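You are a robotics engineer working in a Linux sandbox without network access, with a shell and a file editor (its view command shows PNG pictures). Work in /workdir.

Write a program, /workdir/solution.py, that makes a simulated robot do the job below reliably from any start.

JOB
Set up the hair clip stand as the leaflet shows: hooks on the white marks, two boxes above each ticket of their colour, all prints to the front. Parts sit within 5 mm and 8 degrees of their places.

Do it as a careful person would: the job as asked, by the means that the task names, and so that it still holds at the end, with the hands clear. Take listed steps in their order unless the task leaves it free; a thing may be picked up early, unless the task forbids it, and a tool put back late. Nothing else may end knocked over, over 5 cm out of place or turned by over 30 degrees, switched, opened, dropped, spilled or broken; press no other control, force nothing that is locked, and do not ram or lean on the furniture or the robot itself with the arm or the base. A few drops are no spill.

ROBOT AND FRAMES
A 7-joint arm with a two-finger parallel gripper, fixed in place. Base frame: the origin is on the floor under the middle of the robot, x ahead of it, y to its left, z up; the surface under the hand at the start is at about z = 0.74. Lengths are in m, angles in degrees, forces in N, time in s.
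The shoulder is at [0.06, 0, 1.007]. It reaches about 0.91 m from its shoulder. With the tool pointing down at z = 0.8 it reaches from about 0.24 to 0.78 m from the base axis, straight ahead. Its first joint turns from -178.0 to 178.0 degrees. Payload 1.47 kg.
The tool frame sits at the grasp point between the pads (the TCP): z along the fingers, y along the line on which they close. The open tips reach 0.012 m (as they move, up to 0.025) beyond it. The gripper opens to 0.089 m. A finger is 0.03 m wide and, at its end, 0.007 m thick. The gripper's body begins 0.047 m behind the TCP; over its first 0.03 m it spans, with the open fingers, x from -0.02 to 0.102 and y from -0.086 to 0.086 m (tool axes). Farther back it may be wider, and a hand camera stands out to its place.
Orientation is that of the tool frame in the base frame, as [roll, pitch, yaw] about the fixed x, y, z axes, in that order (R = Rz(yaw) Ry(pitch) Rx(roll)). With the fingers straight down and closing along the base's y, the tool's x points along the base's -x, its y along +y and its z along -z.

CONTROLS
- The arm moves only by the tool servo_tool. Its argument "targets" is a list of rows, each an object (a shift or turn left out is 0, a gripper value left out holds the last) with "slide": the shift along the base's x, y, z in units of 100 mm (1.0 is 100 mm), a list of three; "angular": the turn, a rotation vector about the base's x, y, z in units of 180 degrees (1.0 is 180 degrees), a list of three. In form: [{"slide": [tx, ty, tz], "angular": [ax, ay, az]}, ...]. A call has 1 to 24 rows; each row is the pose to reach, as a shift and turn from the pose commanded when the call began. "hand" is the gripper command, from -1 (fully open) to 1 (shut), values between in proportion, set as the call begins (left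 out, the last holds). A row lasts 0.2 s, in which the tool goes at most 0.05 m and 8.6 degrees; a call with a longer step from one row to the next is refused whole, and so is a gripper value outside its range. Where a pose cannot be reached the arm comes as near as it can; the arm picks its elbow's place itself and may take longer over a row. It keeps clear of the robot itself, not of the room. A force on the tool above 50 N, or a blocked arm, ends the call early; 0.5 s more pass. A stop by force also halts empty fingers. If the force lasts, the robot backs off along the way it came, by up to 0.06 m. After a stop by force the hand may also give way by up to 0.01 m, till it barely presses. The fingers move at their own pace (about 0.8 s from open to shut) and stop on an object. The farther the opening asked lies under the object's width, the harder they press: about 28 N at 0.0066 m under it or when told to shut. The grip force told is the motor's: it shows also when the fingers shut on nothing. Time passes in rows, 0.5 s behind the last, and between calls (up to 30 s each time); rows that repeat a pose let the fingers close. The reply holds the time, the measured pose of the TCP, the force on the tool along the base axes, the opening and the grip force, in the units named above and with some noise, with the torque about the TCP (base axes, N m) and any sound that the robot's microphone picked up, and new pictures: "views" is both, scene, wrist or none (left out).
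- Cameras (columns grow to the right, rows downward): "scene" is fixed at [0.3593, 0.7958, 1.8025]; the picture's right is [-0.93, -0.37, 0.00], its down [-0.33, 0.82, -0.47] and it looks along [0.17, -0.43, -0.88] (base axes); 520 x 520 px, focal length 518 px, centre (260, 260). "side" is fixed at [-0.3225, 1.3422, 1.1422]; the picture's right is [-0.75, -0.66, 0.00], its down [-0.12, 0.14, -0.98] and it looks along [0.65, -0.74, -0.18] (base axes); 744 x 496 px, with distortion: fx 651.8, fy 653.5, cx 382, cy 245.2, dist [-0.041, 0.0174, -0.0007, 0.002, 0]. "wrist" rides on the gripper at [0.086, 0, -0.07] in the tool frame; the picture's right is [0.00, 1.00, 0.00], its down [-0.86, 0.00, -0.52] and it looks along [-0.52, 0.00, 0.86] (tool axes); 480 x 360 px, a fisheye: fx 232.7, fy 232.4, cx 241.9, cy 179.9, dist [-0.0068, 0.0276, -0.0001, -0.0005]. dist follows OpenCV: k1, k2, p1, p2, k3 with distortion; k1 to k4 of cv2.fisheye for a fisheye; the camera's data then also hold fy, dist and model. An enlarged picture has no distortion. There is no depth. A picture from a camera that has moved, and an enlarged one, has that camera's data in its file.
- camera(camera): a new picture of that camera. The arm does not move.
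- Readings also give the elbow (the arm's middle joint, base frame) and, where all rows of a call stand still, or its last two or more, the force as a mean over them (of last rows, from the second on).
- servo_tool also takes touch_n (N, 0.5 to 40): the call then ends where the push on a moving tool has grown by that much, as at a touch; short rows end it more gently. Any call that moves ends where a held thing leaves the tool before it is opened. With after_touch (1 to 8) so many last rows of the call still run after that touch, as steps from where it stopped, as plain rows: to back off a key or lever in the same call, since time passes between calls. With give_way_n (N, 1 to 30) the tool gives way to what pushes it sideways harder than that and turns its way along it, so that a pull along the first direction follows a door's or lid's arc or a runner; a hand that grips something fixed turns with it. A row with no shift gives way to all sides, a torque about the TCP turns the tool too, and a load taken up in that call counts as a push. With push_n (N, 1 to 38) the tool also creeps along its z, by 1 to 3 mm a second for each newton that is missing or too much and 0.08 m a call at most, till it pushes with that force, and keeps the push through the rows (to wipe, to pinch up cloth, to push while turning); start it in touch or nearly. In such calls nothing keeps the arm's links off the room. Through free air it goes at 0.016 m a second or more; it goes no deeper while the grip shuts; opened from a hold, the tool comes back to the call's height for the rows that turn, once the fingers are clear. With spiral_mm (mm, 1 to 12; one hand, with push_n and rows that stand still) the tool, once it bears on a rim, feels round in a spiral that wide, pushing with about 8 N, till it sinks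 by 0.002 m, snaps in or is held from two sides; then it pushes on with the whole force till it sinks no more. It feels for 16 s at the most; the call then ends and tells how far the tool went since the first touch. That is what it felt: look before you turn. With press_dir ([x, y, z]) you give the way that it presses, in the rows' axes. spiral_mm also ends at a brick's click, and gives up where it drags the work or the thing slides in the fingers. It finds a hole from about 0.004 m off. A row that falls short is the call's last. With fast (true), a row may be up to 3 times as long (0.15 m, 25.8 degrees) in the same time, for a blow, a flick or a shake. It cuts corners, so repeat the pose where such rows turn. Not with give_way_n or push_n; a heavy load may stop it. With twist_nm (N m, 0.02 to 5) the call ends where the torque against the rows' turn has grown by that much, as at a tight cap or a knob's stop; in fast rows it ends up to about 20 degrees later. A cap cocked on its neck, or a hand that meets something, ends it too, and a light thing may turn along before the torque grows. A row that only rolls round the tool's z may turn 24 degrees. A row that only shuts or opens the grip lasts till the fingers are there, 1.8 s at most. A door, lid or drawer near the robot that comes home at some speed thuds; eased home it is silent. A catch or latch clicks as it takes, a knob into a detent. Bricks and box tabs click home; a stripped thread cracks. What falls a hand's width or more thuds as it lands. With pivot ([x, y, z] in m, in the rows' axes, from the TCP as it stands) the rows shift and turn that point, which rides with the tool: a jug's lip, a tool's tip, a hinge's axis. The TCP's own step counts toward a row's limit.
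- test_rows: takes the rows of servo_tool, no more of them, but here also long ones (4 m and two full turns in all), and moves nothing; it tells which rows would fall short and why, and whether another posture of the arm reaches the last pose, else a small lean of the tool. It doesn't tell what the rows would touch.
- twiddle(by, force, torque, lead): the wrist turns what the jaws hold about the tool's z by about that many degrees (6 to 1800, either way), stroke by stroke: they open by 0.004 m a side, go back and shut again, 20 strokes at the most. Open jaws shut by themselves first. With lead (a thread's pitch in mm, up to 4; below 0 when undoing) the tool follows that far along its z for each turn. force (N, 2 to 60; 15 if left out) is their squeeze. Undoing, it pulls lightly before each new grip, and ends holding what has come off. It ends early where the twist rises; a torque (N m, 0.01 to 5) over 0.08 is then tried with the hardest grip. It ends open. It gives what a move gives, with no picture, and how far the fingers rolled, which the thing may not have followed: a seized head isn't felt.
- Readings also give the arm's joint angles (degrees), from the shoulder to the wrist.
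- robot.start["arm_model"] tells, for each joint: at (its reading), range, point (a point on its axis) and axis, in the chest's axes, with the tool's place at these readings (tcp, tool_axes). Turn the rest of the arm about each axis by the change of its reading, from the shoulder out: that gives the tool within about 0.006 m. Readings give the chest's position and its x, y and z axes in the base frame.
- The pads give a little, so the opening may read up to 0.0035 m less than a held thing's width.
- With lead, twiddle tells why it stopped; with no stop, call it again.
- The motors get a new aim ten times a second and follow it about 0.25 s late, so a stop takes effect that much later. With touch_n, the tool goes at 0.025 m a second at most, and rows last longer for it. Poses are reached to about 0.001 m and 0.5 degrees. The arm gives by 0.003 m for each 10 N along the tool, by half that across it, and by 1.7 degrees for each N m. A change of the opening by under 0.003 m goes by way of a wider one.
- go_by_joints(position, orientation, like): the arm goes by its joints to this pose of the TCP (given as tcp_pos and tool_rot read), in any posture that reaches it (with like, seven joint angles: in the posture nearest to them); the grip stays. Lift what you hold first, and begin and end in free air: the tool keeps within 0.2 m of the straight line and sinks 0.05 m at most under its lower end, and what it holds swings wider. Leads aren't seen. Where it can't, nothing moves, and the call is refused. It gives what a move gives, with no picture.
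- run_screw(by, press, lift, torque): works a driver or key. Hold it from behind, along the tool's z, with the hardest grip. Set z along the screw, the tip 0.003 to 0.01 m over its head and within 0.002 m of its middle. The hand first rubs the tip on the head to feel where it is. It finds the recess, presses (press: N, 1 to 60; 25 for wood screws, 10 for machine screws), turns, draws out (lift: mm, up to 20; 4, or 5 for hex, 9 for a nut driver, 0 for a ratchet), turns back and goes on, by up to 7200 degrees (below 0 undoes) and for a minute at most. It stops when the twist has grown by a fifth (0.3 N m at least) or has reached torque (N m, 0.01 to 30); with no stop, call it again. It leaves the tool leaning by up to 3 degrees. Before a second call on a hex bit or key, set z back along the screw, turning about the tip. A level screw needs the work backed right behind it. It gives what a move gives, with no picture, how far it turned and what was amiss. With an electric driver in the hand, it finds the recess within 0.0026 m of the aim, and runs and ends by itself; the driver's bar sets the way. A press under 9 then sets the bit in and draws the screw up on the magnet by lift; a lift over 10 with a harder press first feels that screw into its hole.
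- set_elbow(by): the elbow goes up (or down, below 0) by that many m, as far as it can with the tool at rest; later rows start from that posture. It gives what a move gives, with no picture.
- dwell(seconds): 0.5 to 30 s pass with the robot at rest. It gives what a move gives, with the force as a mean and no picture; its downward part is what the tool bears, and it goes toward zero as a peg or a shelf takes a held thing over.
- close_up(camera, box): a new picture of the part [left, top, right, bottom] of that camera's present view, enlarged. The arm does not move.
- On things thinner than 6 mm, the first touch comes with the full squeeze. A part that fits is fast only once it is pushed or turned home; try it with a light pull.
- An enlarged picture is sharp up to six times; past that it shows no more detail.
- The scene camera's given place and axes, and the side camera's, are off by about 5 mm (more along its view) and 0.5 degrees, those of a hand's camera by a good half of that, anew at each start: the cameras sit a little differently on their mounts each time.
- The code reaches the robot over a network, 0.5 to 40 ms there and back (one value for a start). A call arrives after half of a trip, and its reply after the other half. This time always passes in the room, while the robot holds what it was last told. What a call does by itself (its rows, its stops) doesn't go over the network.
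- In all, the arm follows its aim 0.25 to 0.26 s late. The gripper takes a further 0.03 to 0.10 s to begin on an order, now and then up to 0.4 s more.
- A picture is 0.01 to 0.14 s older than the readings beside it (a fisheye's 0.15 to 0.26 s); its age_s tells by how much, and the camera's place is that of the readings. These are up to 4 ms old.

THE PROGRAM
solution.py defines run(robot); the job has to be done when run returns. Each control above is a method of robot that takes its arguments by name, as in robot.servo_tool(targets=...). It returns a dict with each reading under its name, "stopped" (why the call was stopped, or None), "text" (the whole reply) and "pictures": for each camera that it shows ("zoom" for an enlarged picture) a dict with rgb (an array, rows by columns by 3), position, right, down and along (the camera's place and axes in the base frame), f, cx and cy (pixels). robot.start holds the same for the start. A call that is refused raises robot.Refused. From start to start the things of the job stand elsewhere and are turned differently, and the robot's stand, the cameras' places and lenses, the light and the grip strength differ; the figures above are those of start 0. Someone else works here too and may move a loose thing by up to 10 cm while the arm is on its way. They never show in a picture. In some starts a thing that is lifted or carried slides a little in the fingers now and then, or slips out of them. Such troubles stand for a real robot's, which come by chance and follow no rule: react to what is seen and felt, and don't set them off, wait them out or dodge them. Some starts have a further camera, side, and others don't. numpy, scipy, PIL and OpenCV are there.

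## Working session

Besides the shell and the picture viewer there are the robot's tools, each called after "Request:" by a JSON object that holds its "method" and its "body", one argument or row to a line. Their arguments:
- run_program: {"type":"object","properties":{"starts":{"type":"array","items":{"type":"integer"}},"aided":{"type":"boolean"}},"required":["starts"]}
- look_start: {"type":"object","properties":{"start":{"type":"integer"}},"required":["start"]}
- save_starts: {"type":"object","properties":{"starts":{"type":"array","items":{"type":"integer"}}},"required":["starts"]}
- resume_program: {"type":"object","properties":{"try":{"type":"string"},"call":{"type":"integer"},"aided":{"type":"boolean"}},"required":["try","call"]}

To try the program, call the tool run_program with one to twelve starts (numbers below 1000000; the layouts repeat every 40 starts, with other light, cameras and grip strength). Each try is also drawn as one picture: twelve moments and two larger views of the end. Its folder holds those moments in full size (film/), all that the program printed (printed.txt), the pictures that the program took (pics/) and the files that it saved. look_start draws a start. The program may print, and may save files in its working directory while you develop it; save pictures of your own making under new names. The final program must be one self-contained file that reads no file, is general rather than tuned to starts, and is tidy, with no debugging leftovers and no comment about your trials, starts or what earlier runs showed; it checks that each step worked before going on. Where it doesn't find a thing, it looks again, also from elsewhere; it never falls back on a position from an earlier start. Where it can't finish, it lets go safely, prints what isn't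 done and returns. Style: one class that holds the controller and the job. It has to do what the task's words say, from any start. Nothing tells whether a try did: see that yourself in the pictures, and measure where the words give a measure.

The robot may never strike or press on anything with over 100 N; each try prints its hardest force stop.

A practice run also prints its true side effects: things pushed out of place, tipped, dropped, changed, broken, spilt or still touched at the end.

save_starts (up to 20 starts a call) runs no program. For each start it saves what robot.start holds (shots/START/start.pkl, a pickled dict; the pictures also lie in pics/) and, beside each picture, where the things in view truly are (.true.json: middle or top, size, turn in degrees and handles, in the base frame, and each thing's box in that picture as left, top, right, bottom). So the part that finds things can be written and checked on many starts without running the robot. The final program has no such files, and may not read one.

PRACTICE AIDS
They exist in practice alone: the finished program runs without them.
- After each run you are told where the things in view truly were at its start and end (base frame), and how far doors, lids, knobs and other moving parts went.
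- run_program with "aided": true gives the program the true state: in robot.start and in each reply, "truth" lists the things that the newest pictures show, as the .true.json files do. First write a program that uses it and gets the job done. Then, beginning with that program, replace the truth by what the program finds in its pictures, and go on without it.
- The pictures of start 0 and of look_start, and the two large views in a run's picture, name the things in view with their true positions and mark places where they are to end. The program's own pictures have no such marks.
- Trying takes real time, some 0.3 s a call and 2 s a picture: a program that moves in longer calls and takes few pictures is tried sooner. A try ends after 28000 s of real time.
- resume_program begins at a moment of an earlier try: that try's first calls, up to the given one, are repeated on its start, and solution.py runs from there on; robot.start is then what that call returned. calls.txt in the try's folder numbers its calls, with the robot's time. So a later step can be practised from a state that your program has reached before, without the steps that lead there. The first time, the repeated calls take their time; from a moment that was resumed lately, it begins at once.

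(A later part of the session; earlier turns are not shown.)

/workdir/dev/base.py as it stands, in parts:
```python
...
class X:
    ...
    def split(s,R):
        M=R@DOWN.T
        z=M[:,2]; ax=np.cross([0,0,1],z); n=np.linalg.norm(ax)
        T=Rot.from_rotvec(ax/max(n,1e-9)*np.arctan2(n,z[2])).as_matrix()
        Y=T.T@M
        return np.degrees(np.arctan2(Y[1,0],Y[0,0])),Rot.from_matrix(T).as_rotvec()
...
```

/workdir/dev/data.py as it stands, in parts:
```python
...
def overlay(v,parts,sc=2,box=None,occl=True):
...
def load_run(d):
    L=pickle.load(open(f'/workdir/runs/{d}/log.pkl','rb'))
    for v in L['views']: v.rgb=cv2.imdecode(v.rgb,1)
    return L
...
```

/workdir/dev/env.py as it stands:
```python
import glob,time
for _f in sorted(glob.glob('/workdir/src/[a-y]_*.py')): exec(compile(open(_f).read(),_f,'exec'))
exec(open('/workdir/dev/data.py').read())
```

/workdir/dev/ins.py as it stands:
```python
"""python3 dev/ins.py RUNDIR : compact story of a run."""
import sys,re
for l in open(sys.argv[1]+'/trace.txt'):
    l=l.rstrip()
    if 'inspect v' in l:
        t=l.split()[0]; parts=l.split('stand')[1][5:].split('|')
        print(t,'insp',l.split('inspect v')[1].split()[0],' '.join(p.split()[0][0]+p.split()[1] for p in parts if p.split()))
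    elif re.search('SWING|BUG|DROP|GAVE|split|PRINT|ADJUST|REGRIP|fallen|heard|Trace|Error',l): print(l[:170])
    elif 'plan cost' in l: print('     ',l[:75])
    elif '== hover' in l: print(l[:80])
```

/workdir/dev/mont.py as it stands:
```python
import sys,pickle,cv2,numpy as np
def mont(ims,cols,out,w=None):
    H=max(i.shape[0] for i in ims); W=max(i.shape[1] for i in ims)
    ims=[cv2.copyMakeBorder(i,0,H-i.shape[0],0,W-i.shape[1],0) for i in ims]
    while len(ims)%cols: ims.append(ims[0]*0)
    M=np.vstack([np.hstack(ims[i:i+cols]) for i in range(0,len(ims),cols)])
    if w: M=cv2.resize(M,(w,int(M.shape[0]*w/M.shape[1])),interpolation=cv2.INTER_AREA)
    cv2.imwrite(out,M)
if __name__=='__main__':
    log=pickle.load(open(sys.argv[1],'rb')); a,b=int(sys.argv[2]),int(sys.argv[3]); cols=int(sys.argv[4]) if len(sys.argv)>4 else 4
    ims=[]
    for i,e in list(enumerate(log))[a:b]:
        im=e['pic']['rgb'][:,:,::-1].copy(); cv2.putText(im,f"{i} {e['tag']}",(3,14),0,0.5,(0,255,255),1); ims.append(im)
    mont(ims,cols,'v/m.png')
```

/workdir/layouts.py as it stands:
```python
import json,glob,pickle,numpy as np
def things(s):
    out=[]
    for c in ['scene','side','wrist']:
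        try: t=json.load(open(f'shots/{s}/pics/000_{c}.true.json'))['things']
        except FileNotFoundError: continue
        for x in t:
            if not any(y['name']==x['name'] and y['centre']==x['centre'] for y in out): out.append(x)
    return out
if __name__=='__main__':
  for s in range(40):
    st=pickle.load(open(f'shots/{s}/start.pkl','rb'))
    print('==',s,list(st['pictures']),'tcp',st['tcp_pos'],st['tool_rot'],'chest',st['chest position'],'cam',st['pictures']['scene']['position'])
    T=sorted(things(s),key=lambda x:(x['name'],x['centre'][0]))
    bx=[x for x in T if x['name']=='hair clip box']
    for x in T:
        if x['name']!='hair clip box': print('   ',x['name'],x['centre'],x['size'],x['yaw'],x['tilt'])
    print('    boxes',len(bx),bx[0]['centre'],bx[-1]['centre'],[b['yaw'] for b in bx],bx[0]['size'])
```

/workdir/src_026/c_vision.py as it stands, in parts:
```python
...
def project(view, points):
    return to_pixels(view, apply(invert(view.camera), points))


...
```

```bash
cd /workdir; for s in 2; do echo "#### $s"; python3 dev/ins.py runs/028_start$s | grep -v 'v [0-9]* 3$' | cut -c1-130; done
```

```text
#### 2
[83] == hover bar [511.  -40.5 752.4] [  -0.    -0.1 -127.5] s=0.76/595 call 42
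      [95] plan cost 0.8 [-0.  0. 20.] [ 0.  0. -1.] [ -5.   9.   0. 131.  -0.  4
[101] DROP bar lift 0.75
[105] PRINT the bar slipped out of the fingers
[120] insp 21 
[132] == hover bar [512.  -41.8 751.7] [-1.4 -0.3 52.6] s=0.86/689 call 71
      [136] plan cost 0.9 [-0.  0. 20.] [ 0.  0. -1.] [ -5.   8.   0. 132.  -1.  
[163] insp 34 b0.0
[163] == hover hook [ 666.6 -118.2  774. ] [  0.4  -0.4 -36. ] s=0.78/357 call 1
      [172] plan cost 4.5 [-0.  0. 11.] [ 0.  0. -1.] [-8. 38.  0. 82.  0. 60. 28
[182] DROP hook stage 1 0.18 at [ -1. -13. 318.]
[185] PRINT the hook slipped out of the fingers
[201] insp 44 b-0.0
[238] fallen no hook v 50 7
[279] fallen no hook v 57 7
[318] fallen hook [ 121.  -332.9  755.4] [-179.2   -0.6   82.1] s=0.80/877 c=0.69 ERR [ 1.1 -0.1 -0.4] y82 t180 v 64 7
[318] == REGRIP hook [ 121.  -332.9  755.4] [-179.2   -0.6   82.1] s=0.80/877
[318] == hover hook [ 121.  -332.9  755.4] [-179.2   -0.6   82.1] s=0.80/877 cal
      [337] plan cost 7.7 [ -5. -45. -36.] [0.26 0.12 0.96] [-87.   1.   0. 138. 
[392] fallen hook [477.6  31.9 753.2] [-136.6   89.2    4.2] s=0.79/804 c=0.61 ERR [-0.2  0.2  1.7] y-134 t90 v 73 7
[392] == REGRIP hook [477.6  31.9 753.2] [-136.6   89.2    4.2] s=0.79/804
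[392] == hover hook [477.6  31.9 753.2] [-136.6   89.2    4.2] s=0.79/804 call 2
      [406] plan cost 9.1 [-21.   0.   6.] [ 0.64  0.   -0.77] [ 28.  -6.   0. 16
[412]   split jump [ 20.  -5.  -2. 160. -99.  41. 147.] [ 16. -13.  -1. 159. -85.  35.  43.]
[415]   split jump [ 19. -13.  -3. 159. -85.  36.  44.] [ 12. -21.   0. 158. -70.  30. -60.]
[438] == hover hook [439.6  -8.3 748.7] [ 10.   -0.6 -45.5] s=0.76/355 call 233
      [447] plan cost 3.6 [-1.  0. 14.] [-0.17  0.   -0.98] [ -5.  -0.   0. 140. 
[473] insp 91 b-0.0 h2.3
[473] == ADJUST hook
[473] == hover hook [ 525.3 -319.6  900.6] [ 2.1 -0.1 55.5] s=0.79/430 call 259
      [476] plan cost 5.0 [-0.  0. 11.] [ 0.  0. -1.] [-35.  12.   0.  98.   0.  
[494] insp 97 b-0.0 h-1.1
[494] == hover box/purple [ 165.7 -397.7  794.4] [   0.    -0.  -139.6] s=0.83/4
      [505] plan cost 1.6 [-0. -3. 67.] [ 0.  0. -1.] [-75.  -3.   0. 138.   0.  
[514] DROP box lift 0.96
[518] PRINT the box slipped out of the fingers
[530] insp 103 b-0.0 h-1.2
[564] fallen box/purple [ 168.5 -394.9  814.6] [  -2.2  -63.6 -137.2] s=0.48/1084 c=0.64 ERR [17.3 -1.2 -4.4] y-140 t36 v 107 7
[602] fallen no box v 114 7
[634] fallen no box v 121 7
[672] fallen no box v 128 7
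[705] fallen no box v 135 7
[740] fallen no box v 142 7
[770] fallen no box v 149 7
[801] fallen no box v 156 7
[828] fallen no box v 163 7
[828] == hover box/purple [ 254.9 -499.8  794.4] [  -0.    0. -141.] s=0.00/0 ca
      [839] plan cost 2.0 [-0. -3. 67.] [ 0.  0. -1.] [-33.  23. -40. 110.  18.  
[873] insp 176 b-0.0 h-1.2 b-0.9
[905] fallen box/purple [ 166.3 -393.1  815.8] [  -9.4  -64.4 -132.4] s=0.46/1093 c=0.68 ERR [18.4 -4.5 -4.9] y-140 t36 v 180 7
[943] fallen no box v 187 7
[960] == hover box/purple [ 191.5 -374.5  795.3] [  -1.8   -3.  -140. ] s=0.57/9
[971] PRINT the box is not where it was
[984] insp 199 b-0.0 h-1.2 b-0.8
[1017] fallen no box v 203 7
[1054] fallen no box v 210 7
[1072] == hover box/purple [ 193.  -374.2  794.4] [  -0.    -0.  -140.6] s=0.58/
[1084] PRINT the box is not where it was
[1096] insp 222 b-0.0 h-1.2 b-0.8
[1129] fallen no box v 226 7
[1166] fallen no box v 233 7
[1183] == hover box/purple [ 192.8 -374.4  794.4] [  -0.    -0.  -140.5] s=0.57/
[1195] PRINT the box is not where it was
[1207] insp 245 b-0.0 h-1.3 b-0.8
[1240] fallen no box v 249 7
[1277] fallen no box v 256 7
[1294] == hover box/purple [ 192.6 -374.2  794.4] [  -0.    -0.  -140.8] s=0.56/
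[1306] PRINT the box is not where it was
[1318] insp 268 b-0.0 h-1.3 b-0.8
[1318] GAVE UP front purple box
[1318] == hover sign [ 131.1 -567.3  774.5] [ -0.1  -0.2 118.5] s=0.98/213 call 
      [1325] plan cost 0.4 [-0.  0. 54.] [ 0.  0. -1.] [-83.  26.   0. 100.   0. 
[1334] DROP sign stage 0 0.42 at [-288.   78.  274.]
[1337] PRINT the sign slipped out of the fingers
[1348] insp 274 b-0.0 h-1.3 b-0.9
[1383] fallen sign [ 283.1 -459.7  771.7] [ -91.5   -7.7 -130.1] s=0.85/533 c=0.95 ERR [ 0.4 -0.6 -0.9] y50 t89 v 278 7
[1383] == hover sign [ 283.1 -459.7  771.7] [-88.5   7.7  49.9] s=0.85/533 call 
      [1399] plan cost 20.5 [ 40. -10.  73.] [ 0.    0.52 -0.86] [-72.   1.   0. 
[1402] PRINT the fingers did not close on the sign
[1418] insp 287 b-0.0 h-1.4 b-1.0
[1450] fallen no sign v 291 7
[1486] fallen sign [ 273.4 -474.9  804. ] [ -28.8   -8.5 -122.9] s=0.45/596 c=0.54 ERR [ 10.1 -28.5  18.4] y57 t85 v 298 7
[1524] fallen sign [ 552.7 -340.2  776.5] [94.8 -0.1 55.3] s=0.48/520 c=0.53 ERR [263.5  14.6 136.4] y57 t85 v 305 7
[1560] fallen no sign v 312 7
[1595] fallen no sign v 319 7
[1628] fallen no sign v 326 7
[1663] fallen sign [ 282.2 -471.8  795.2] [-133.4    7.1   56.2] s=0.50/466 c=0.54 ERR [ -1.2 -23.3  -7.7] y57 t85 v 333 7
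[1696] fallen no sign v 340 7
[1730] fallen no sign v 347 7
[1766] fallen no sign v 354 7
[1795] fallen no sign v 361 7
[1795] PRINT no sign was found
[1806] insp 368 b-0.0 h-1.3 b-1.1
[1837] fallen no sign v 372 7
[1873] fallen no sign v 379 7
[1909] fallen no sign v 386 7
[1947] fallen no sign v 393 7
[1984] fallen no sign v 400 7
[2018] fallen no sign v 407 7
[2051] fallen sign [ 261.5 -503.6  804.8] [-136.9    7.9   56.8] s=0.52/515 c=0.49 ERR [-40.2 -25.7 -12.3] y57 t85 v 414 7
[2085] fallen no sign v 421 7
[2118] fallen no sign v 428 7
[2152] fallen no sign v 435 7
[2183] fallen no sign v 442 7
[2183] PRINT no sign was found
[2194] insp 449 b-0.0 h-1.4 b-1.0
[2194] GAVE UP sign
[2194] PRINT Not done: the front purple box is not in its place.
[2194] PRINT Not done: the sign is not in its place.
```

```bash
cd /workdir; for s in 7; do echo "#### $s"; python3 dev/ins.py runs/028_start$s | grep -v 'v [0-9]* 3$' | cut -c1-130; done
```

```text
#### 7
[77] == hover bar [411.6 615.6 751.8] [-0.  -0.1  1.9] s=0.83/1448 call 39
      [88] plan cost 1.4 [-3.  0. 21.] [ 0.17  0.   -0.98] [ 64.  52.   0.  64. -
[123] insp 25 b-1.2
[123] == hover hook [473.9 456.2 774.8] [  0.9  -0.2 -27.5] s=0.80/341 call 70
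      [131] plan cost 4.7 [-0.  0. 11.] [ 0.  0. -1.] [49. 41.  0. 76.  0. 62. 76
[143] DROP hook stage 0 0.46 at [-138.  133.  277.]
[146] PRINT the hook slipped out of the fingers
[164] insp 33 b-1.2
[176] == hover hook [479.9 413.1 759. ] [  8.1   1.1 -23.8] s=0.90/348 call 104
      [189] plan cost 4.2 [-11.   0.  10.] [ 0.34  0.   -0.94] [ 52.  27.   0. 10
[225] insp 48 b-1.2 h-0.5
[225] == hover box/purple [446.3  17.5 794.4] [  0.    0.  -99.4] s=0.85/401 cal
      [232] plan cost 1.0 [-0. -3. 67.] [ 0.  0. -1.] [  3.  -8.   0. 143.  -0.  
[240] DROP box lift 0.96
[245] PRINT the box slipped out of the fingers
[258] insp 54 b-1.2 h-0.5
[291] fallen no box v 58 7
[291] fallen box/purple [478.9  12.7 820.6] [-161.3    4.5   80.7] s=0.47/803 c=0.66 ERR [  0.3   5.  -12.9] y-100 t33 v 58 7
[333] fallen no box v 65 7
[333] fallen no box v 65 7
[372] fallen no box v 72 7
[372] fallen no box v 72 7
[414] fallen no box v 79 7
[414] fallen box/purple [481.9  12.2 820.2] [-155.6   -7.    89. ] s=0.46/728 c=0.46 ERR [  0.7   6.6 -14.2] y-100 t33 v 79 7
[456] fallen no box v 86 7
[456] fallen no box v 86 7
[490] fallen no box v 93 7
[490] fallen no box v 93 7
[528] fallen no box v 100 7
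[528] fallen box/purple [589.1  -6.1 852.1] [-152.4   -1.1   82.7] s=0.51/482 c=0.52 ERR [ -0.4 -15.9 -57.3] y-100 t0 v 100 7
[571] fallen no box v 107 7
[571] fallen no box v 107 7
[604] fallen no box v 114 7
[604] fallen no box v 114 7
[604] == hover box/purple [578.3  -8.6 794.4] [  0.    0.  -99.4] s=0.87/31 call
      [615] plan cost 1.0 [-0. -3. 67.] [ 0.  0. -1.] [ -1.  15.   0. 115.  -0.  
[648] insp 127 b-1.2 h-0.5 b-2.5
[648] == ADJUST box
[648] == hover box/purple [604.  287.6 853.4] [-0.7  1.  -5.9] s=0.76/614 call 3
      [652] plan cost 1.0 [-0. -3. 67.] [ 0.  0. -1.] [ 28.  31.   0.  80.  -0.  
[672] insp 133 b-1.2 h-0.3 b-0.5
[708] fallen no box v 137 7
[708] fallen box/purple [464.4  11.2 813.5] [-41.1  -3.7 -99. ] s=0.50/969 c=0.59 ERR [ 2.9 -6.1 -1. ] y-99 t33 v 137 7
[756] fallen no box v 144 7
[756] fallen no box v 144 7
[796] fallen no box v 151 7
[796] fallen box/purple [475.2  11.5 818.8] [32.5 -0.6 80.5] s=0.53/765 c=0.27 ERR [-0.5  0.2 10.3] y-99 t33 v 151 7
[836] fallen no box v 158 7
[836] fallen box/purple [473.8  11.9 817.1] [-31.4   0.7 -99.5] s=0.56/902 c=0.46 ERR [ 0.4 -0.4  8.1] y-99 t33 v 158 7
[878] fallen no box v 165 7
[878] fallen no box v 165 7
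[911] fallen no box v 172 7
[911] fallen no box v 172 7
[946] fallen no box v 179 7
[946] fallen no box v 179 7
[987] fallen no box v 186 7
[987] fallen no box v 186 7
[1022] fallen no box v 193 7
[1022] fallen no box v 193 7
[1022] PRINT no box was found
[1035] insp 200 b-1.2 h-0.4 b-0.6
[1066] fallen box/purple [465.   13.4 812.6] [ -41.2   -0.2 -100.4] s=0.52/1022 c=0.67 ERR [ 0.5 -5.5 -1.4] y-99 t33 v 204 7
[1100] fallen no box v 211 7
[1133] fallen box/purple [463.8  13.5 813.1] [42.   0.3 80. ] s=0.45/729 c=0.30 ERR [-0.6  6.7 -1.8] y-99 t33 v 218 7
[1167] fallen box/purple [475.1 -11.4 833.9] [-94.4 -49.2  -7.1] s=0.51/786 c=0.59 ERR [ 23.4  -7.7 -24.3] y-99 t33 v 225 7
[1202] fallen no box v 232 7
[1234] fallen no box v 239 7
[1266] fallen no box v 246 7
[1299] fallen no box v 253 7
[1330] fallen box/purple [567.1 370.1 889.5] [100.5 -86.9 107.6] s=0.46/314 c=0.18 ERR [ 41.1 -86.    4.9] y-6 t1 v 260 7
[1330] PRINT no box was found
[1342] insp 267 b-1.2 h-0.3 b-0.5
[1373] fallen box/purple [465.3   9.1 813.2] [-41.7  -5.2 -94.8] s=0.47/1023 c=0.60 ERR [ 4.5 -5.1 -0.8] y-99 t33 v 271 7
[1409] fallen no box v 278 7
[1444] fallen no box v 285 7
[1478] fallen box/purple [475.  -11.  833.5] [-96.8 -50.8  -6. ] s=0.50/803 c=0.62 ERR [ 23.   -6.2 -24.2] y-99 t33 v 292 7
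[1515] fallen no box v 299 7
[1548] fallen no box v 306 7
[1581] fallen no box v 313 7
[1614] fallen no box v 320 7
[1646] fallen no box v 327 7
[1646] PRINT no box was found
[1658] insp 334 b-1.2 h-0.4 b-0.6
[1690] fallen no box v 338 7
[1690] fallen box/purple [468.1  14.  812. ] [37.5 -1.6 81.1] s=0.58/970 c=0.57 ERR [0.7 2.8 0.3] y-99 t33 v 338 7
[1735] fallen no box v 345 7
[1735] fallen no box v 345 7
[1776] fallen no box v 352 7
[1776] fallen no box v 352 7
[1817] fallen box/pink [595.2  -4.9 858.4] [140.9 -16.3 137.7] s=0.45/605 c=0.24 ERR [ 39.   25.1 -51.4] y-99 t0 v 359 7
[1817] fallen no box v 359 7
[1859] fallen no box v 366 7
[1859] fallen no box v 366 7
[1896] fallen no box v 373 7
[1896] fallen no box v 373 7
[1933] fallen no box v 380 7
[1933] fallen no box v 380 7
[1972] fallen no box v 387 7
[1972] fallen no box v 387 7
[2008] fallen no box v 394 7
[2008] fallen no box v 394 7
[2008] PRINT no box was found
[2022] insp 401 b-1.2 h-0.4 b-0.5
[2022] GAVE UP front purple box
[2022] == hover sign [ 469.6 -149.7  775.3] [   0.3    0.1 -171.5] s=0.99/217 ca
      [2028] plan cost 0.9 [-3.  0. 53.] [ 0.17  0.   -0.98] [-17.  11.   0. 122.
[2040] DROP sign stage 0 0.96 at [-26.   2. 401.]
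[2042] PRINT the sign slipped out of the fingers
[2054] insp 407 b-1.2 h-0.6 b-0.3
[2088] fallen no sign v 411 7
[2124] fallen no sign v 418 7
[2162] fallen no sign v 425 7
[2199] fallen sign [614.5 249.8 765.1] [-63.8  -0.1 174.5] s=0.50/561 c=0.46 ERR [-129.6  115.9   -8.1] y69 t82 v 432 7
[2236] fallen sign [542.3 295.7 864.8] [128.6 -51.4  36.1] s=0.46/304 c=0.35 ERR [16.2 -1.7 51.4] y69 t82 v 439 7
[2270] fallen no sign v 446 7
[2306] fallen no sign v 453 7
[2342] fallen sign [613.8 228.8 769.8] [  6.    0.2 173.9] s=0.51/281 c=0.37 ERR [-152.    51.3 -107.6] y87 t91 v 460 7
[2380] fallen no sign v 467 7
[2415] fallen sign [519.3 258.8 814.4] [-91.1 -25.8 -95.3] s=0.67/295 c=0.20 ERR [14.3 68.8 55.8] y87 t91 v 474 7
[2415] PRINT no sign was found
[2430] insp 481 b-1.2 h-0.5 b-0.2
[2467] fallen sign [596.6 239.1 803.2] [ 27.4   0.2 174.5] s=0.48/453 c=0.52 ERR [-133.3   17.7  -86.1] y87 t91 v 485 7
[2505] fallen no sign v 492 7
[2539] fallen sign [581.  251.6 793.5] [ 66.2  -2.4 177.2] s=0.51/453 c=0.48 ERR [-117.8  -46.3  -74.8] y87 t91 v 499 7
[2576] fallen no sign v 506 7
[2614] fallen no sign v 513 7
[2651] fallen no sign v 520 7
[2681] fallen no sign v 527 7
[2713] fallen no sign v 534 7
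[2748] fallen sign [691.2 586.6 795.8] [-176.6    3.1  -96.7] s=0.50/714 c=0.41 ERR [-299.2 -182.   102.8] y87 t91 v 541 7
[2784] fallen no sign v 548 7
[2784] PRINT no sign was found
[2800] insp 555 b-1.2 h-0.6 b-0.3
[2833] fallen no sign v 559 7
[2870] fallen no sign v 566 7
[2904] fallen sign [572.3 259.  788.3] [ 69.4   0.9 173.5] s=0.46/488 c=0.44 ERR [-106.8  -66.4  -63.3] y87 t91 v 573 7
[2941] fallen sign [588.9 240.  803. ] [ 28.4   0.1 174.5] s=0.51/497 c=0.48 ERR [-125.7   16.   -86.2] y87 t91 v 580 7
[2978] fallen no sign v 587 7
[3013] fallen no sign v 594 7
[3045] fallen no sign v 601 7
[3081] fallen sign [611.  232.8 786.5] [ 10.2   4.8 174.9] s=0.46/343 c=0.41 ERR [-140.4   43.3 -106. ] y87 t91 v 608 7
[3116] fallen no sign v 615 7
[3150] fallen sign [527.2 253.4 803.4] [-94.7 -20.9 -95.7] s=0.58/316 c=0.21 ERR [20.4 74.6 69.6] y87 t91 v 622 7
[3150] PRINT no sign was found
[3164] insp 629 b-1.2 h-0.5 b-0.3
[3164] GAVE UP sign
[3164] PRINT Not done: the front purple box is not in its place.
[3164] PRINT Not done: the sign is not in its place.
```

```bash
cd /workdir; cat dev/sheet.py dev/data.py dev/t_fallen.py; python3 dev/sheet.py runs/028_start7 58,59,60,61,62,63 2>&1 | tail -3
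```

```text
exec(open('/workdir/dev/env.py').read())
def sheet(d,ns,cols=3,plain=False,sc=1):
    L=load_run(d); ims=[]
    for n in ns:
        im=show_fit(L,n,-1,plain=plain,sc=sc); im=cv2.resize(im,(480*sc,int(480*sc*im.shape[0]/im.shape[1]))); im=cv2.copyMakeBorder(im,0,max(0,360*sc-im.shape[0]),0,0,0)[:480*sc]
        cv2.putText(im,str(n),(5,20),0,0.7,(255,255,0),2); ims.append(im)
    h=max(i.shape[0] for i in ims); ims=[cv2.copyMakeBorder(i,0,h-i.shape[0],0,0,0) for i in ims]
    while len(ims)%cols: ims.append(0*ims[0])
    cv2.imwrite('/workdir/v/a.png',np.vstack([np.hstack(ims[i:i+cols]) for i in range(0,len(ims),cols)]))
if __name__=='__main__': sheet(sys.argv[1],list(map(int,sys.argv[2].split(','))),plain=len(sys.argv)>3)
import pickle,glob,json,sys
sys.path.insert(0,'/workdir'); sys.path.insert(0,'/workdir/dev')
from mont import mont
from layouts import things
def truth_of(s,log):
    T=[]
    for x in [x for r in log for x in r.get('truth',[])]+things(s%40):
        if not any(y['name']==x['name'] and y['centre']==x['centre'] for y in T): T.append(x)
    return T
def surveys():
    for f in sorted(glob.glob('/workdir/runs/01[01]_start*/survey.pkl'),key=lambda f:int(f.split('start')[1].split('/')[0])):
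        s=int(f.split('start')[1].split('/')[0]); log=pickle.load(open(f,'rb')); yield s,log,truth_of(s,log)
def tool_of(r):
    T=shift(*np.multiply(r['tcp_pos'],1000)); T[:3,:3]=Rotation.from_euler('xyz',r['tool_rot'],degrees=True).as_matrix(); return T
def view_of(r):
    v=read_view(r['pictures']['wrist']); v.tool=tool_of(r); v.opening=r['opening']*1000; return v
NAMES={'peg stand':'stand','hook bar':'bar','header sign':'sign','bar hook':'hook','hair clip box':'box','slotted carton':'carton'}
def true_parts(T):
    out=[]
    for x in T:
        k=NAMES.get(x['name'],x['name'])
        if k not in SHAPES: continue
        m=SHAPES[k].middle if k!='hook' else np.array([0,-40.5,-15])
        out.append(new_part(k,shift(*np.multiply(x['centre'],1000))@turn('z',x['yaw'])@turn('x',x['tilt'])@shift(*-m)))
    return out
def overlay(v,parts,sc=2,box=None,occl=True):
    h,w=v.rgb.shape[:2]; x0,y0,x1,y1=box or (0,0,w,h)
    im=cv2.resize((255*(v.rgb[y0:y1,x0:x1,::-1]/255)**.75).astype(np.uint8),None,fx=sc,fy=sc,interpolation=cv2.INTER_CUBIC)
    for p in parts:
        P=outline(v,p)[0]
        if occl: P=P[in_sight(v,P,parts)]
        for u in project(v,P)-[x0,y0]:
            if np.abs(u).max()<3000: cv2.circle(im,tuple(((u+.5)*sc*8-4).astype(int)),8,(0,0,255) if p.kind!='box' else (0,255,255),-1,cv2.LINE_AA,3)
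    return im
def brief(p):
    e=Rotation.from_matrix(p.pose[:3,:3]).as_euler('xyz',degrees=True)
    return f"{p.kind}{'/'+p.colour if p.colour else ''} {np.round(middle_of(p),1)} {np.round(e,1)} s={getattr(p,'support',0):.2f}/{getattr(p,'seen',0)}"
np.set_printoptions(precision=2,suppress=True,linewidth=200)
def load_run(d):
    L=pickle.load(open(f'/workdir/runs/{d}/log.pkl','rb'))
    for v in L['views']: v.rgb=cv2.imdecode(v.rgb,1)
    return L
def fits_of(L,n):
    return [e for e in L['log'] if n in e[1]]
def show_fit(L,n,k=0,sc=1,box=None,plain=False):
    v=L['views'][n]; es=fits_of(L,n)
    if plain or not es: return overlay(v,[],sc,box)
    e=es[k]; v.camera=e[4][e[1].index(n)]
    return overlay(v,[new_part(*p) for p in e[2]],sc,box)
def pic_view(d,name,mount,opening=16):
    """a view from a run's saved picture"""
    j=json.load(open(f'/workdir/runs/{d}/pics/{name}.json')); j['rgb']=cv2.imread(f'/workdir/runs/{d}/pics/{name}.png')[:,:,::-1].copy()
    v=read_view(j); v.camera=v.given@mount; v.opening=opening; return v
exec(open('/workdir/dev/env.py').read())
def known_of(e): 
    P=[new_part(*p[:3]) for p in e[3]]
    for p,q in zip(P,e[3]): p.mounted=q[3] if len(q)>3 else False
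    return P
def obst(P):
    room=solids(np.eye(4),[block(-1500,1500,-1500,1500,TABLE_Z-100,TABLE_Z)])
    return tuple(map(np.concatenate,zip(room,bodies_of(P))))
def trial(L,ns,P,kind,colour,centre,show=False,top=3,truth=None):
    V=[L['views'][n] for n in ns]
    for v in V: v.colours=colour_maps(v.rgb,L['table_rgb'])
    t=time.time(); C=tumbled(V,kind,colour,np.array(centre,float),L['table'],obst(P)); t1=time.time()
    for p in C: fit_edges([p],V,[5,5,5,8,8,8],P); p.gap=clearance([p.pose],p.shape.body,obst(P))[0]
    C.sort(key=lambda p:-p.support-0.15*p.score+(abs(p.gap)>5))
    if top: print(kind,f'{t1-t:.1f}s {time.time()-t1:.1f}s',len(C))
    for p in C[:top]: print('   ',brief(p),f'c={p.score:.2f} gap {p.gap:.1f}', '' if truth is None else np.round(difference(truth,p.pose),1))
    if show: cv2.imwrite('v/a.png',np.vstack([np.hstack([overlay(v,C[:1],1) for v in V[-4:]]),np.hstack([cv2.cvtColor((255*np.clip(open_pixels(v)*over_table(v,L['table'])*part_map(v,kind,colour),0,1)).astype(np.uint8),cv2.COLOR_GRAY2BGR) for v in V[-4:]])]))
    return C
    L=load_run(d); ims=[]
  File "<string>", line 40, in load_run
FileNotFoundError: [Errno 2] No such file or directory: '/workdir/runs/runs/028_start7/log.pkl'
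```

```bash
cd /workdir; cat > /tmp/s.py <<'EOF'
exec(open('/workdir/dev/env.py').read())
def crops(d,ns,c,half=75,sc=3):
    L=load_run(d); out=[]
    for n in ns:
        v=L['views'][n]; u=project(v,np.array([c],float))[0].astype(int); u=np.clip(u,half,np.array(v.rgb.shape[1::-1])-half)
        im=overlay(v,[],sc,(u[0]-half,u[1]-half,u[0]+half,u[1]+half)); cv2.putText(im,str(n),(5,20),0,0.7,(255,255,0),2); out.append(im)
    return out
if __name__=='__main__':
    a=crops('028_start7',[58,60,61,63],[470,13,800]); b=crops('028_start2',[107,109,110,112],[177,-422,796])
    cv2.imwrite('v/a.png',np.vstack([np.hstack(a),np.hstack(b)]))
EOF
python3 /tmp/s.py
```

```text
(no output)
```

View /workdir/v/a.png

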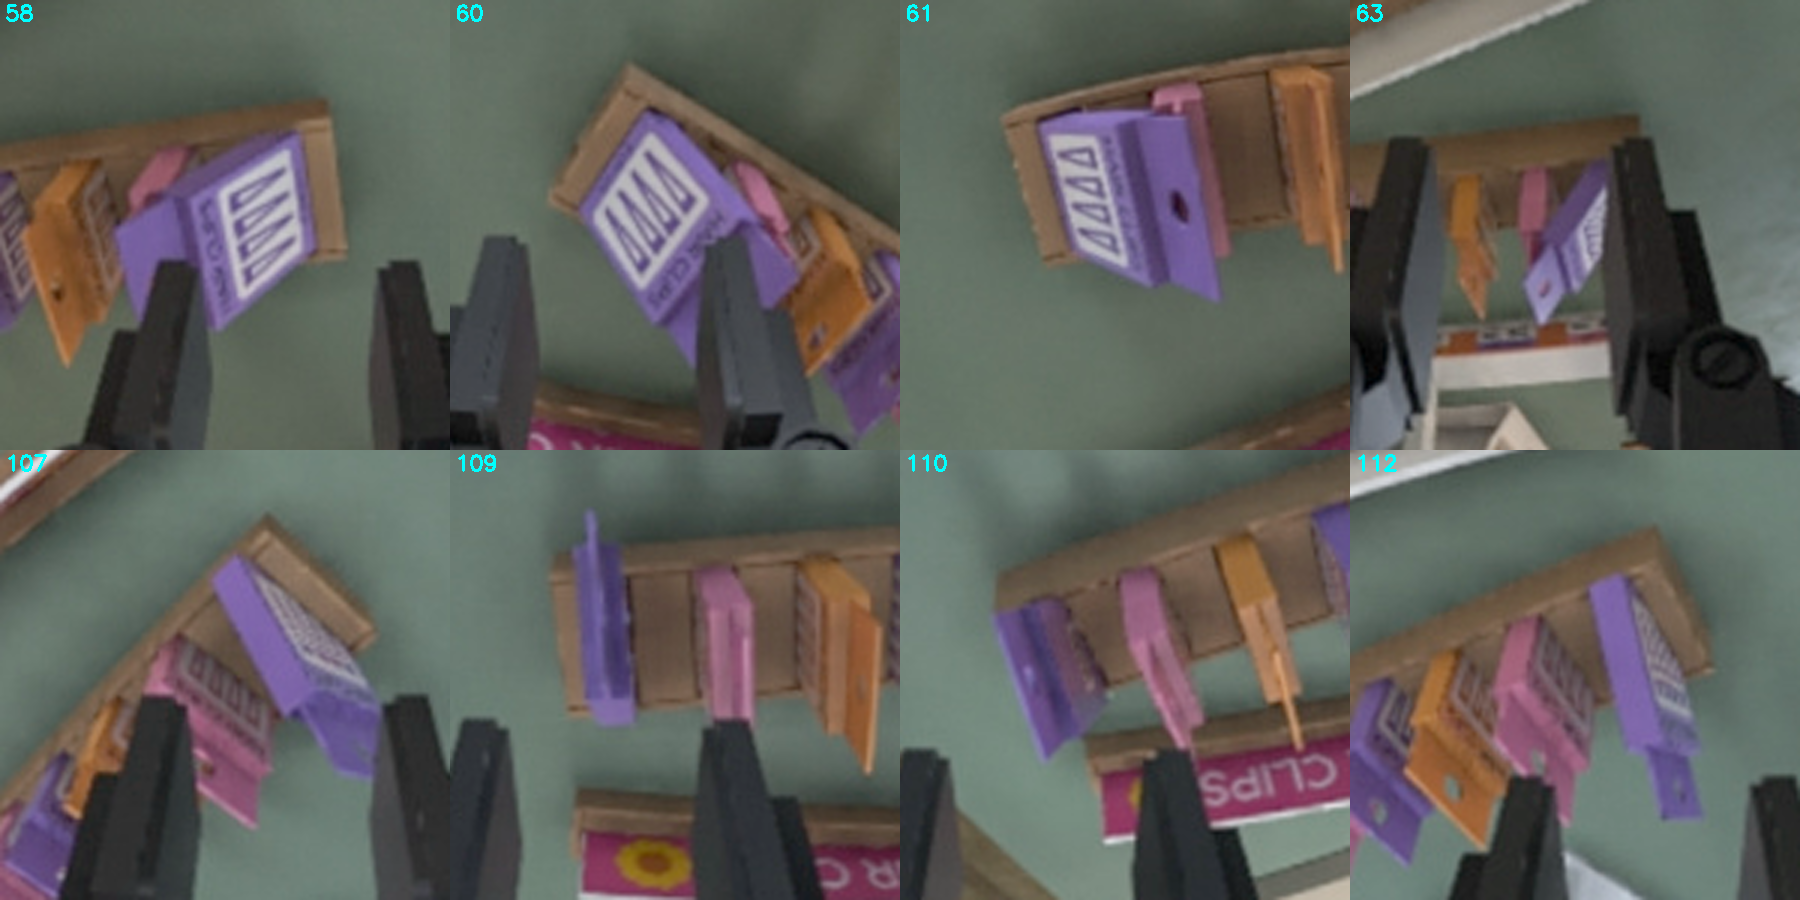

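```bash
cd /workdir; cat > /tmp/s2.py <<'EOF'
exec(open('/tmp/s.py').read().split("if __name__")[0])
a=crops('028_start7',[411,415,474,478],[480,300,860],150,1)+crops('028_start2',[278,280],[283,-460,772],150,1); b=crops('028_start2',[291,292,293,294,295,296],[290,-479,773],150,1)
c=crops('028_start24',[46,47,49,50,60,61],[596,312,750],50,3)
cv2.imwrite('v/a.png',np.vstack([np.hstack(a),np.hstack(b),np.hstack(c)]))
EOF
python3 /tmp/s2.py; grep -A22 '^\[262\] == hover' runs/028_start24/trace.txt | cut -c1-200;  grep -A8 '^\[221\] == hover' runs/028_start24/trace.txt | cut -c1-200
```

```text
[262] == hover hook [596.4 312.6 749.3] [  8.    2.7 102.4] s=0.69/366 call 152
[273]   fit hook [595.8 313.8 749.3] [  8.    2.7 102.3] s=0.58/260 d [1.3 0.3 0. ] [ 0.  -0.  -0.1] v [62, 63] ERR [ 1.3  1.8 -1.9] y-79 t173
[273] plan cost 3.2 [-0.  0. 11.] [ 0.  0. -1.] [ 31.  38.   0.  83.   0.  67. 109.]
[276]   trim [0.7 0.4 0.8] [-0.8 -0.4 -0.2]
[278]   stopped: stopped in row 2: the force on the tool changed by [0.8, 0.1, 2.4] at [0.5622, 0.308, 0.7896] call 161
[278]   slide touch end-goal [-1.9 -0.9  9.9] F [-0.8 -0.2  2.4] T [-0.01 -0.    0.  ]
[278] PRINT the fingers met something beside the hook
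[281]   slide free end-goal [ 1.   0.9 -0.2] F [0.6 0.5 0.6] T [-0.04  0.05  0.04]
[291]   inspect v 64 stand 0.78 ba 0.1 1.1 1.8 s81
[291]    errs [0.5 0.5 0.6] y-10 t0
[291] STATE 172
[306] found hook holder [459.7 395.8 762.1] [ -0.  -0. 172.] s=0.62/354 c=1.29 v 70 ERR [1.3 0.4 0.1] y-8 t0
[306] found hook [505.5 358.9 774.5] [ 2.4  0.9 -8.4] s=0.81/221 c=1.07 v 70 ERR [-0.7  0.9  1.4] y-8 t1
[306] found hook [596.3 312.4 749.5] [  8.2   4.  102.5] s=0.74/371 c=0.64 v 70 ERR [-0.1  1.5 -1.7] y-79 t173
[306] == hover hook [596.3 312.4 749.5] [  8.2   4.  102.5] s=0.74/371 call 178
[316]   fit hook [595.6 313.2 749.5] [  8.2   4.  102.7] s=0.63/260 d [ 0.8  0.5 -0. ] [-0.   0.   0.1] v [73, 74] ERR [ 0.8  2.  -1.7] y-79 t173
[316] plan cost 3.3 [-0.  0. 11.] [ 0.  0. -1.] [ 32.  39.   0.  81.  -1.  69. 110.]
[319]   stopped: stopped in row 2: the force on the tool changed by [0.1, -0.6, 0.5] at [0.5615, 0.3089, 0.7898] call 184
[319]   slide touch end-goal [-1.2 -1.8  9.8] F [-0.2  0.6  0.5] T [ 0.   -0.01  0.01]
[319] PRINT the fingers met something beside the hook
[322]   slide free end-goal [-0.6 -0.6  0.1] F [ 0.3 -0.2 -0.2] T [-0.04 -0.02 -0.02]
[332]   inspect v 75 stand 0.75 ba 0.0 1.0 2.0 s76
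[332]    errs [0.5 0.4 0.4] y-10 t0
[221] == hover hook [595.5 312.  749.1] [ 11.8   4.1 101.7] s=0.70/313 call 131
[233]   fit hook [595.7 313.9 749.1] [ 11.8   4.1 104.4] s=0.53/260 d [ 0.1 -0.6  0.1] [-0.2  0.5  2.6] v [51, 52] ERR [ 1.6  1.6 -2.2] y-79 t173
[233]   fit hook [595.3 316.5 749.1] [ 11.8   4.1 102.3] s=0.43/260 d [ 4.  -0.7  0.4] [-0.   0.1  0.6] v [51, 52] ERR [ 4.1  1.5 -2. ] y-79 t173
[233] PRINT the hook is not where it was
[237]   slide free end-goal [ 0.7  1.1 -0.2] F [ 0.6 -0.4 -0.1] T [-0.02  0.03  0.01]
[247]   inspect v 53 stand 0.76 ba 0.1 1.0 1.6 s77
[247]    errs [0.6 0.4 0.4] y-10 t0
[247] STATE 146
[262] found hook holder [459.7 395.8 761.8] [ -0.   -0.  172.1] s=0.64/338 c=1.30 v 59 ERR [ 1.3  0.4 -0.2] y-8 t0
```

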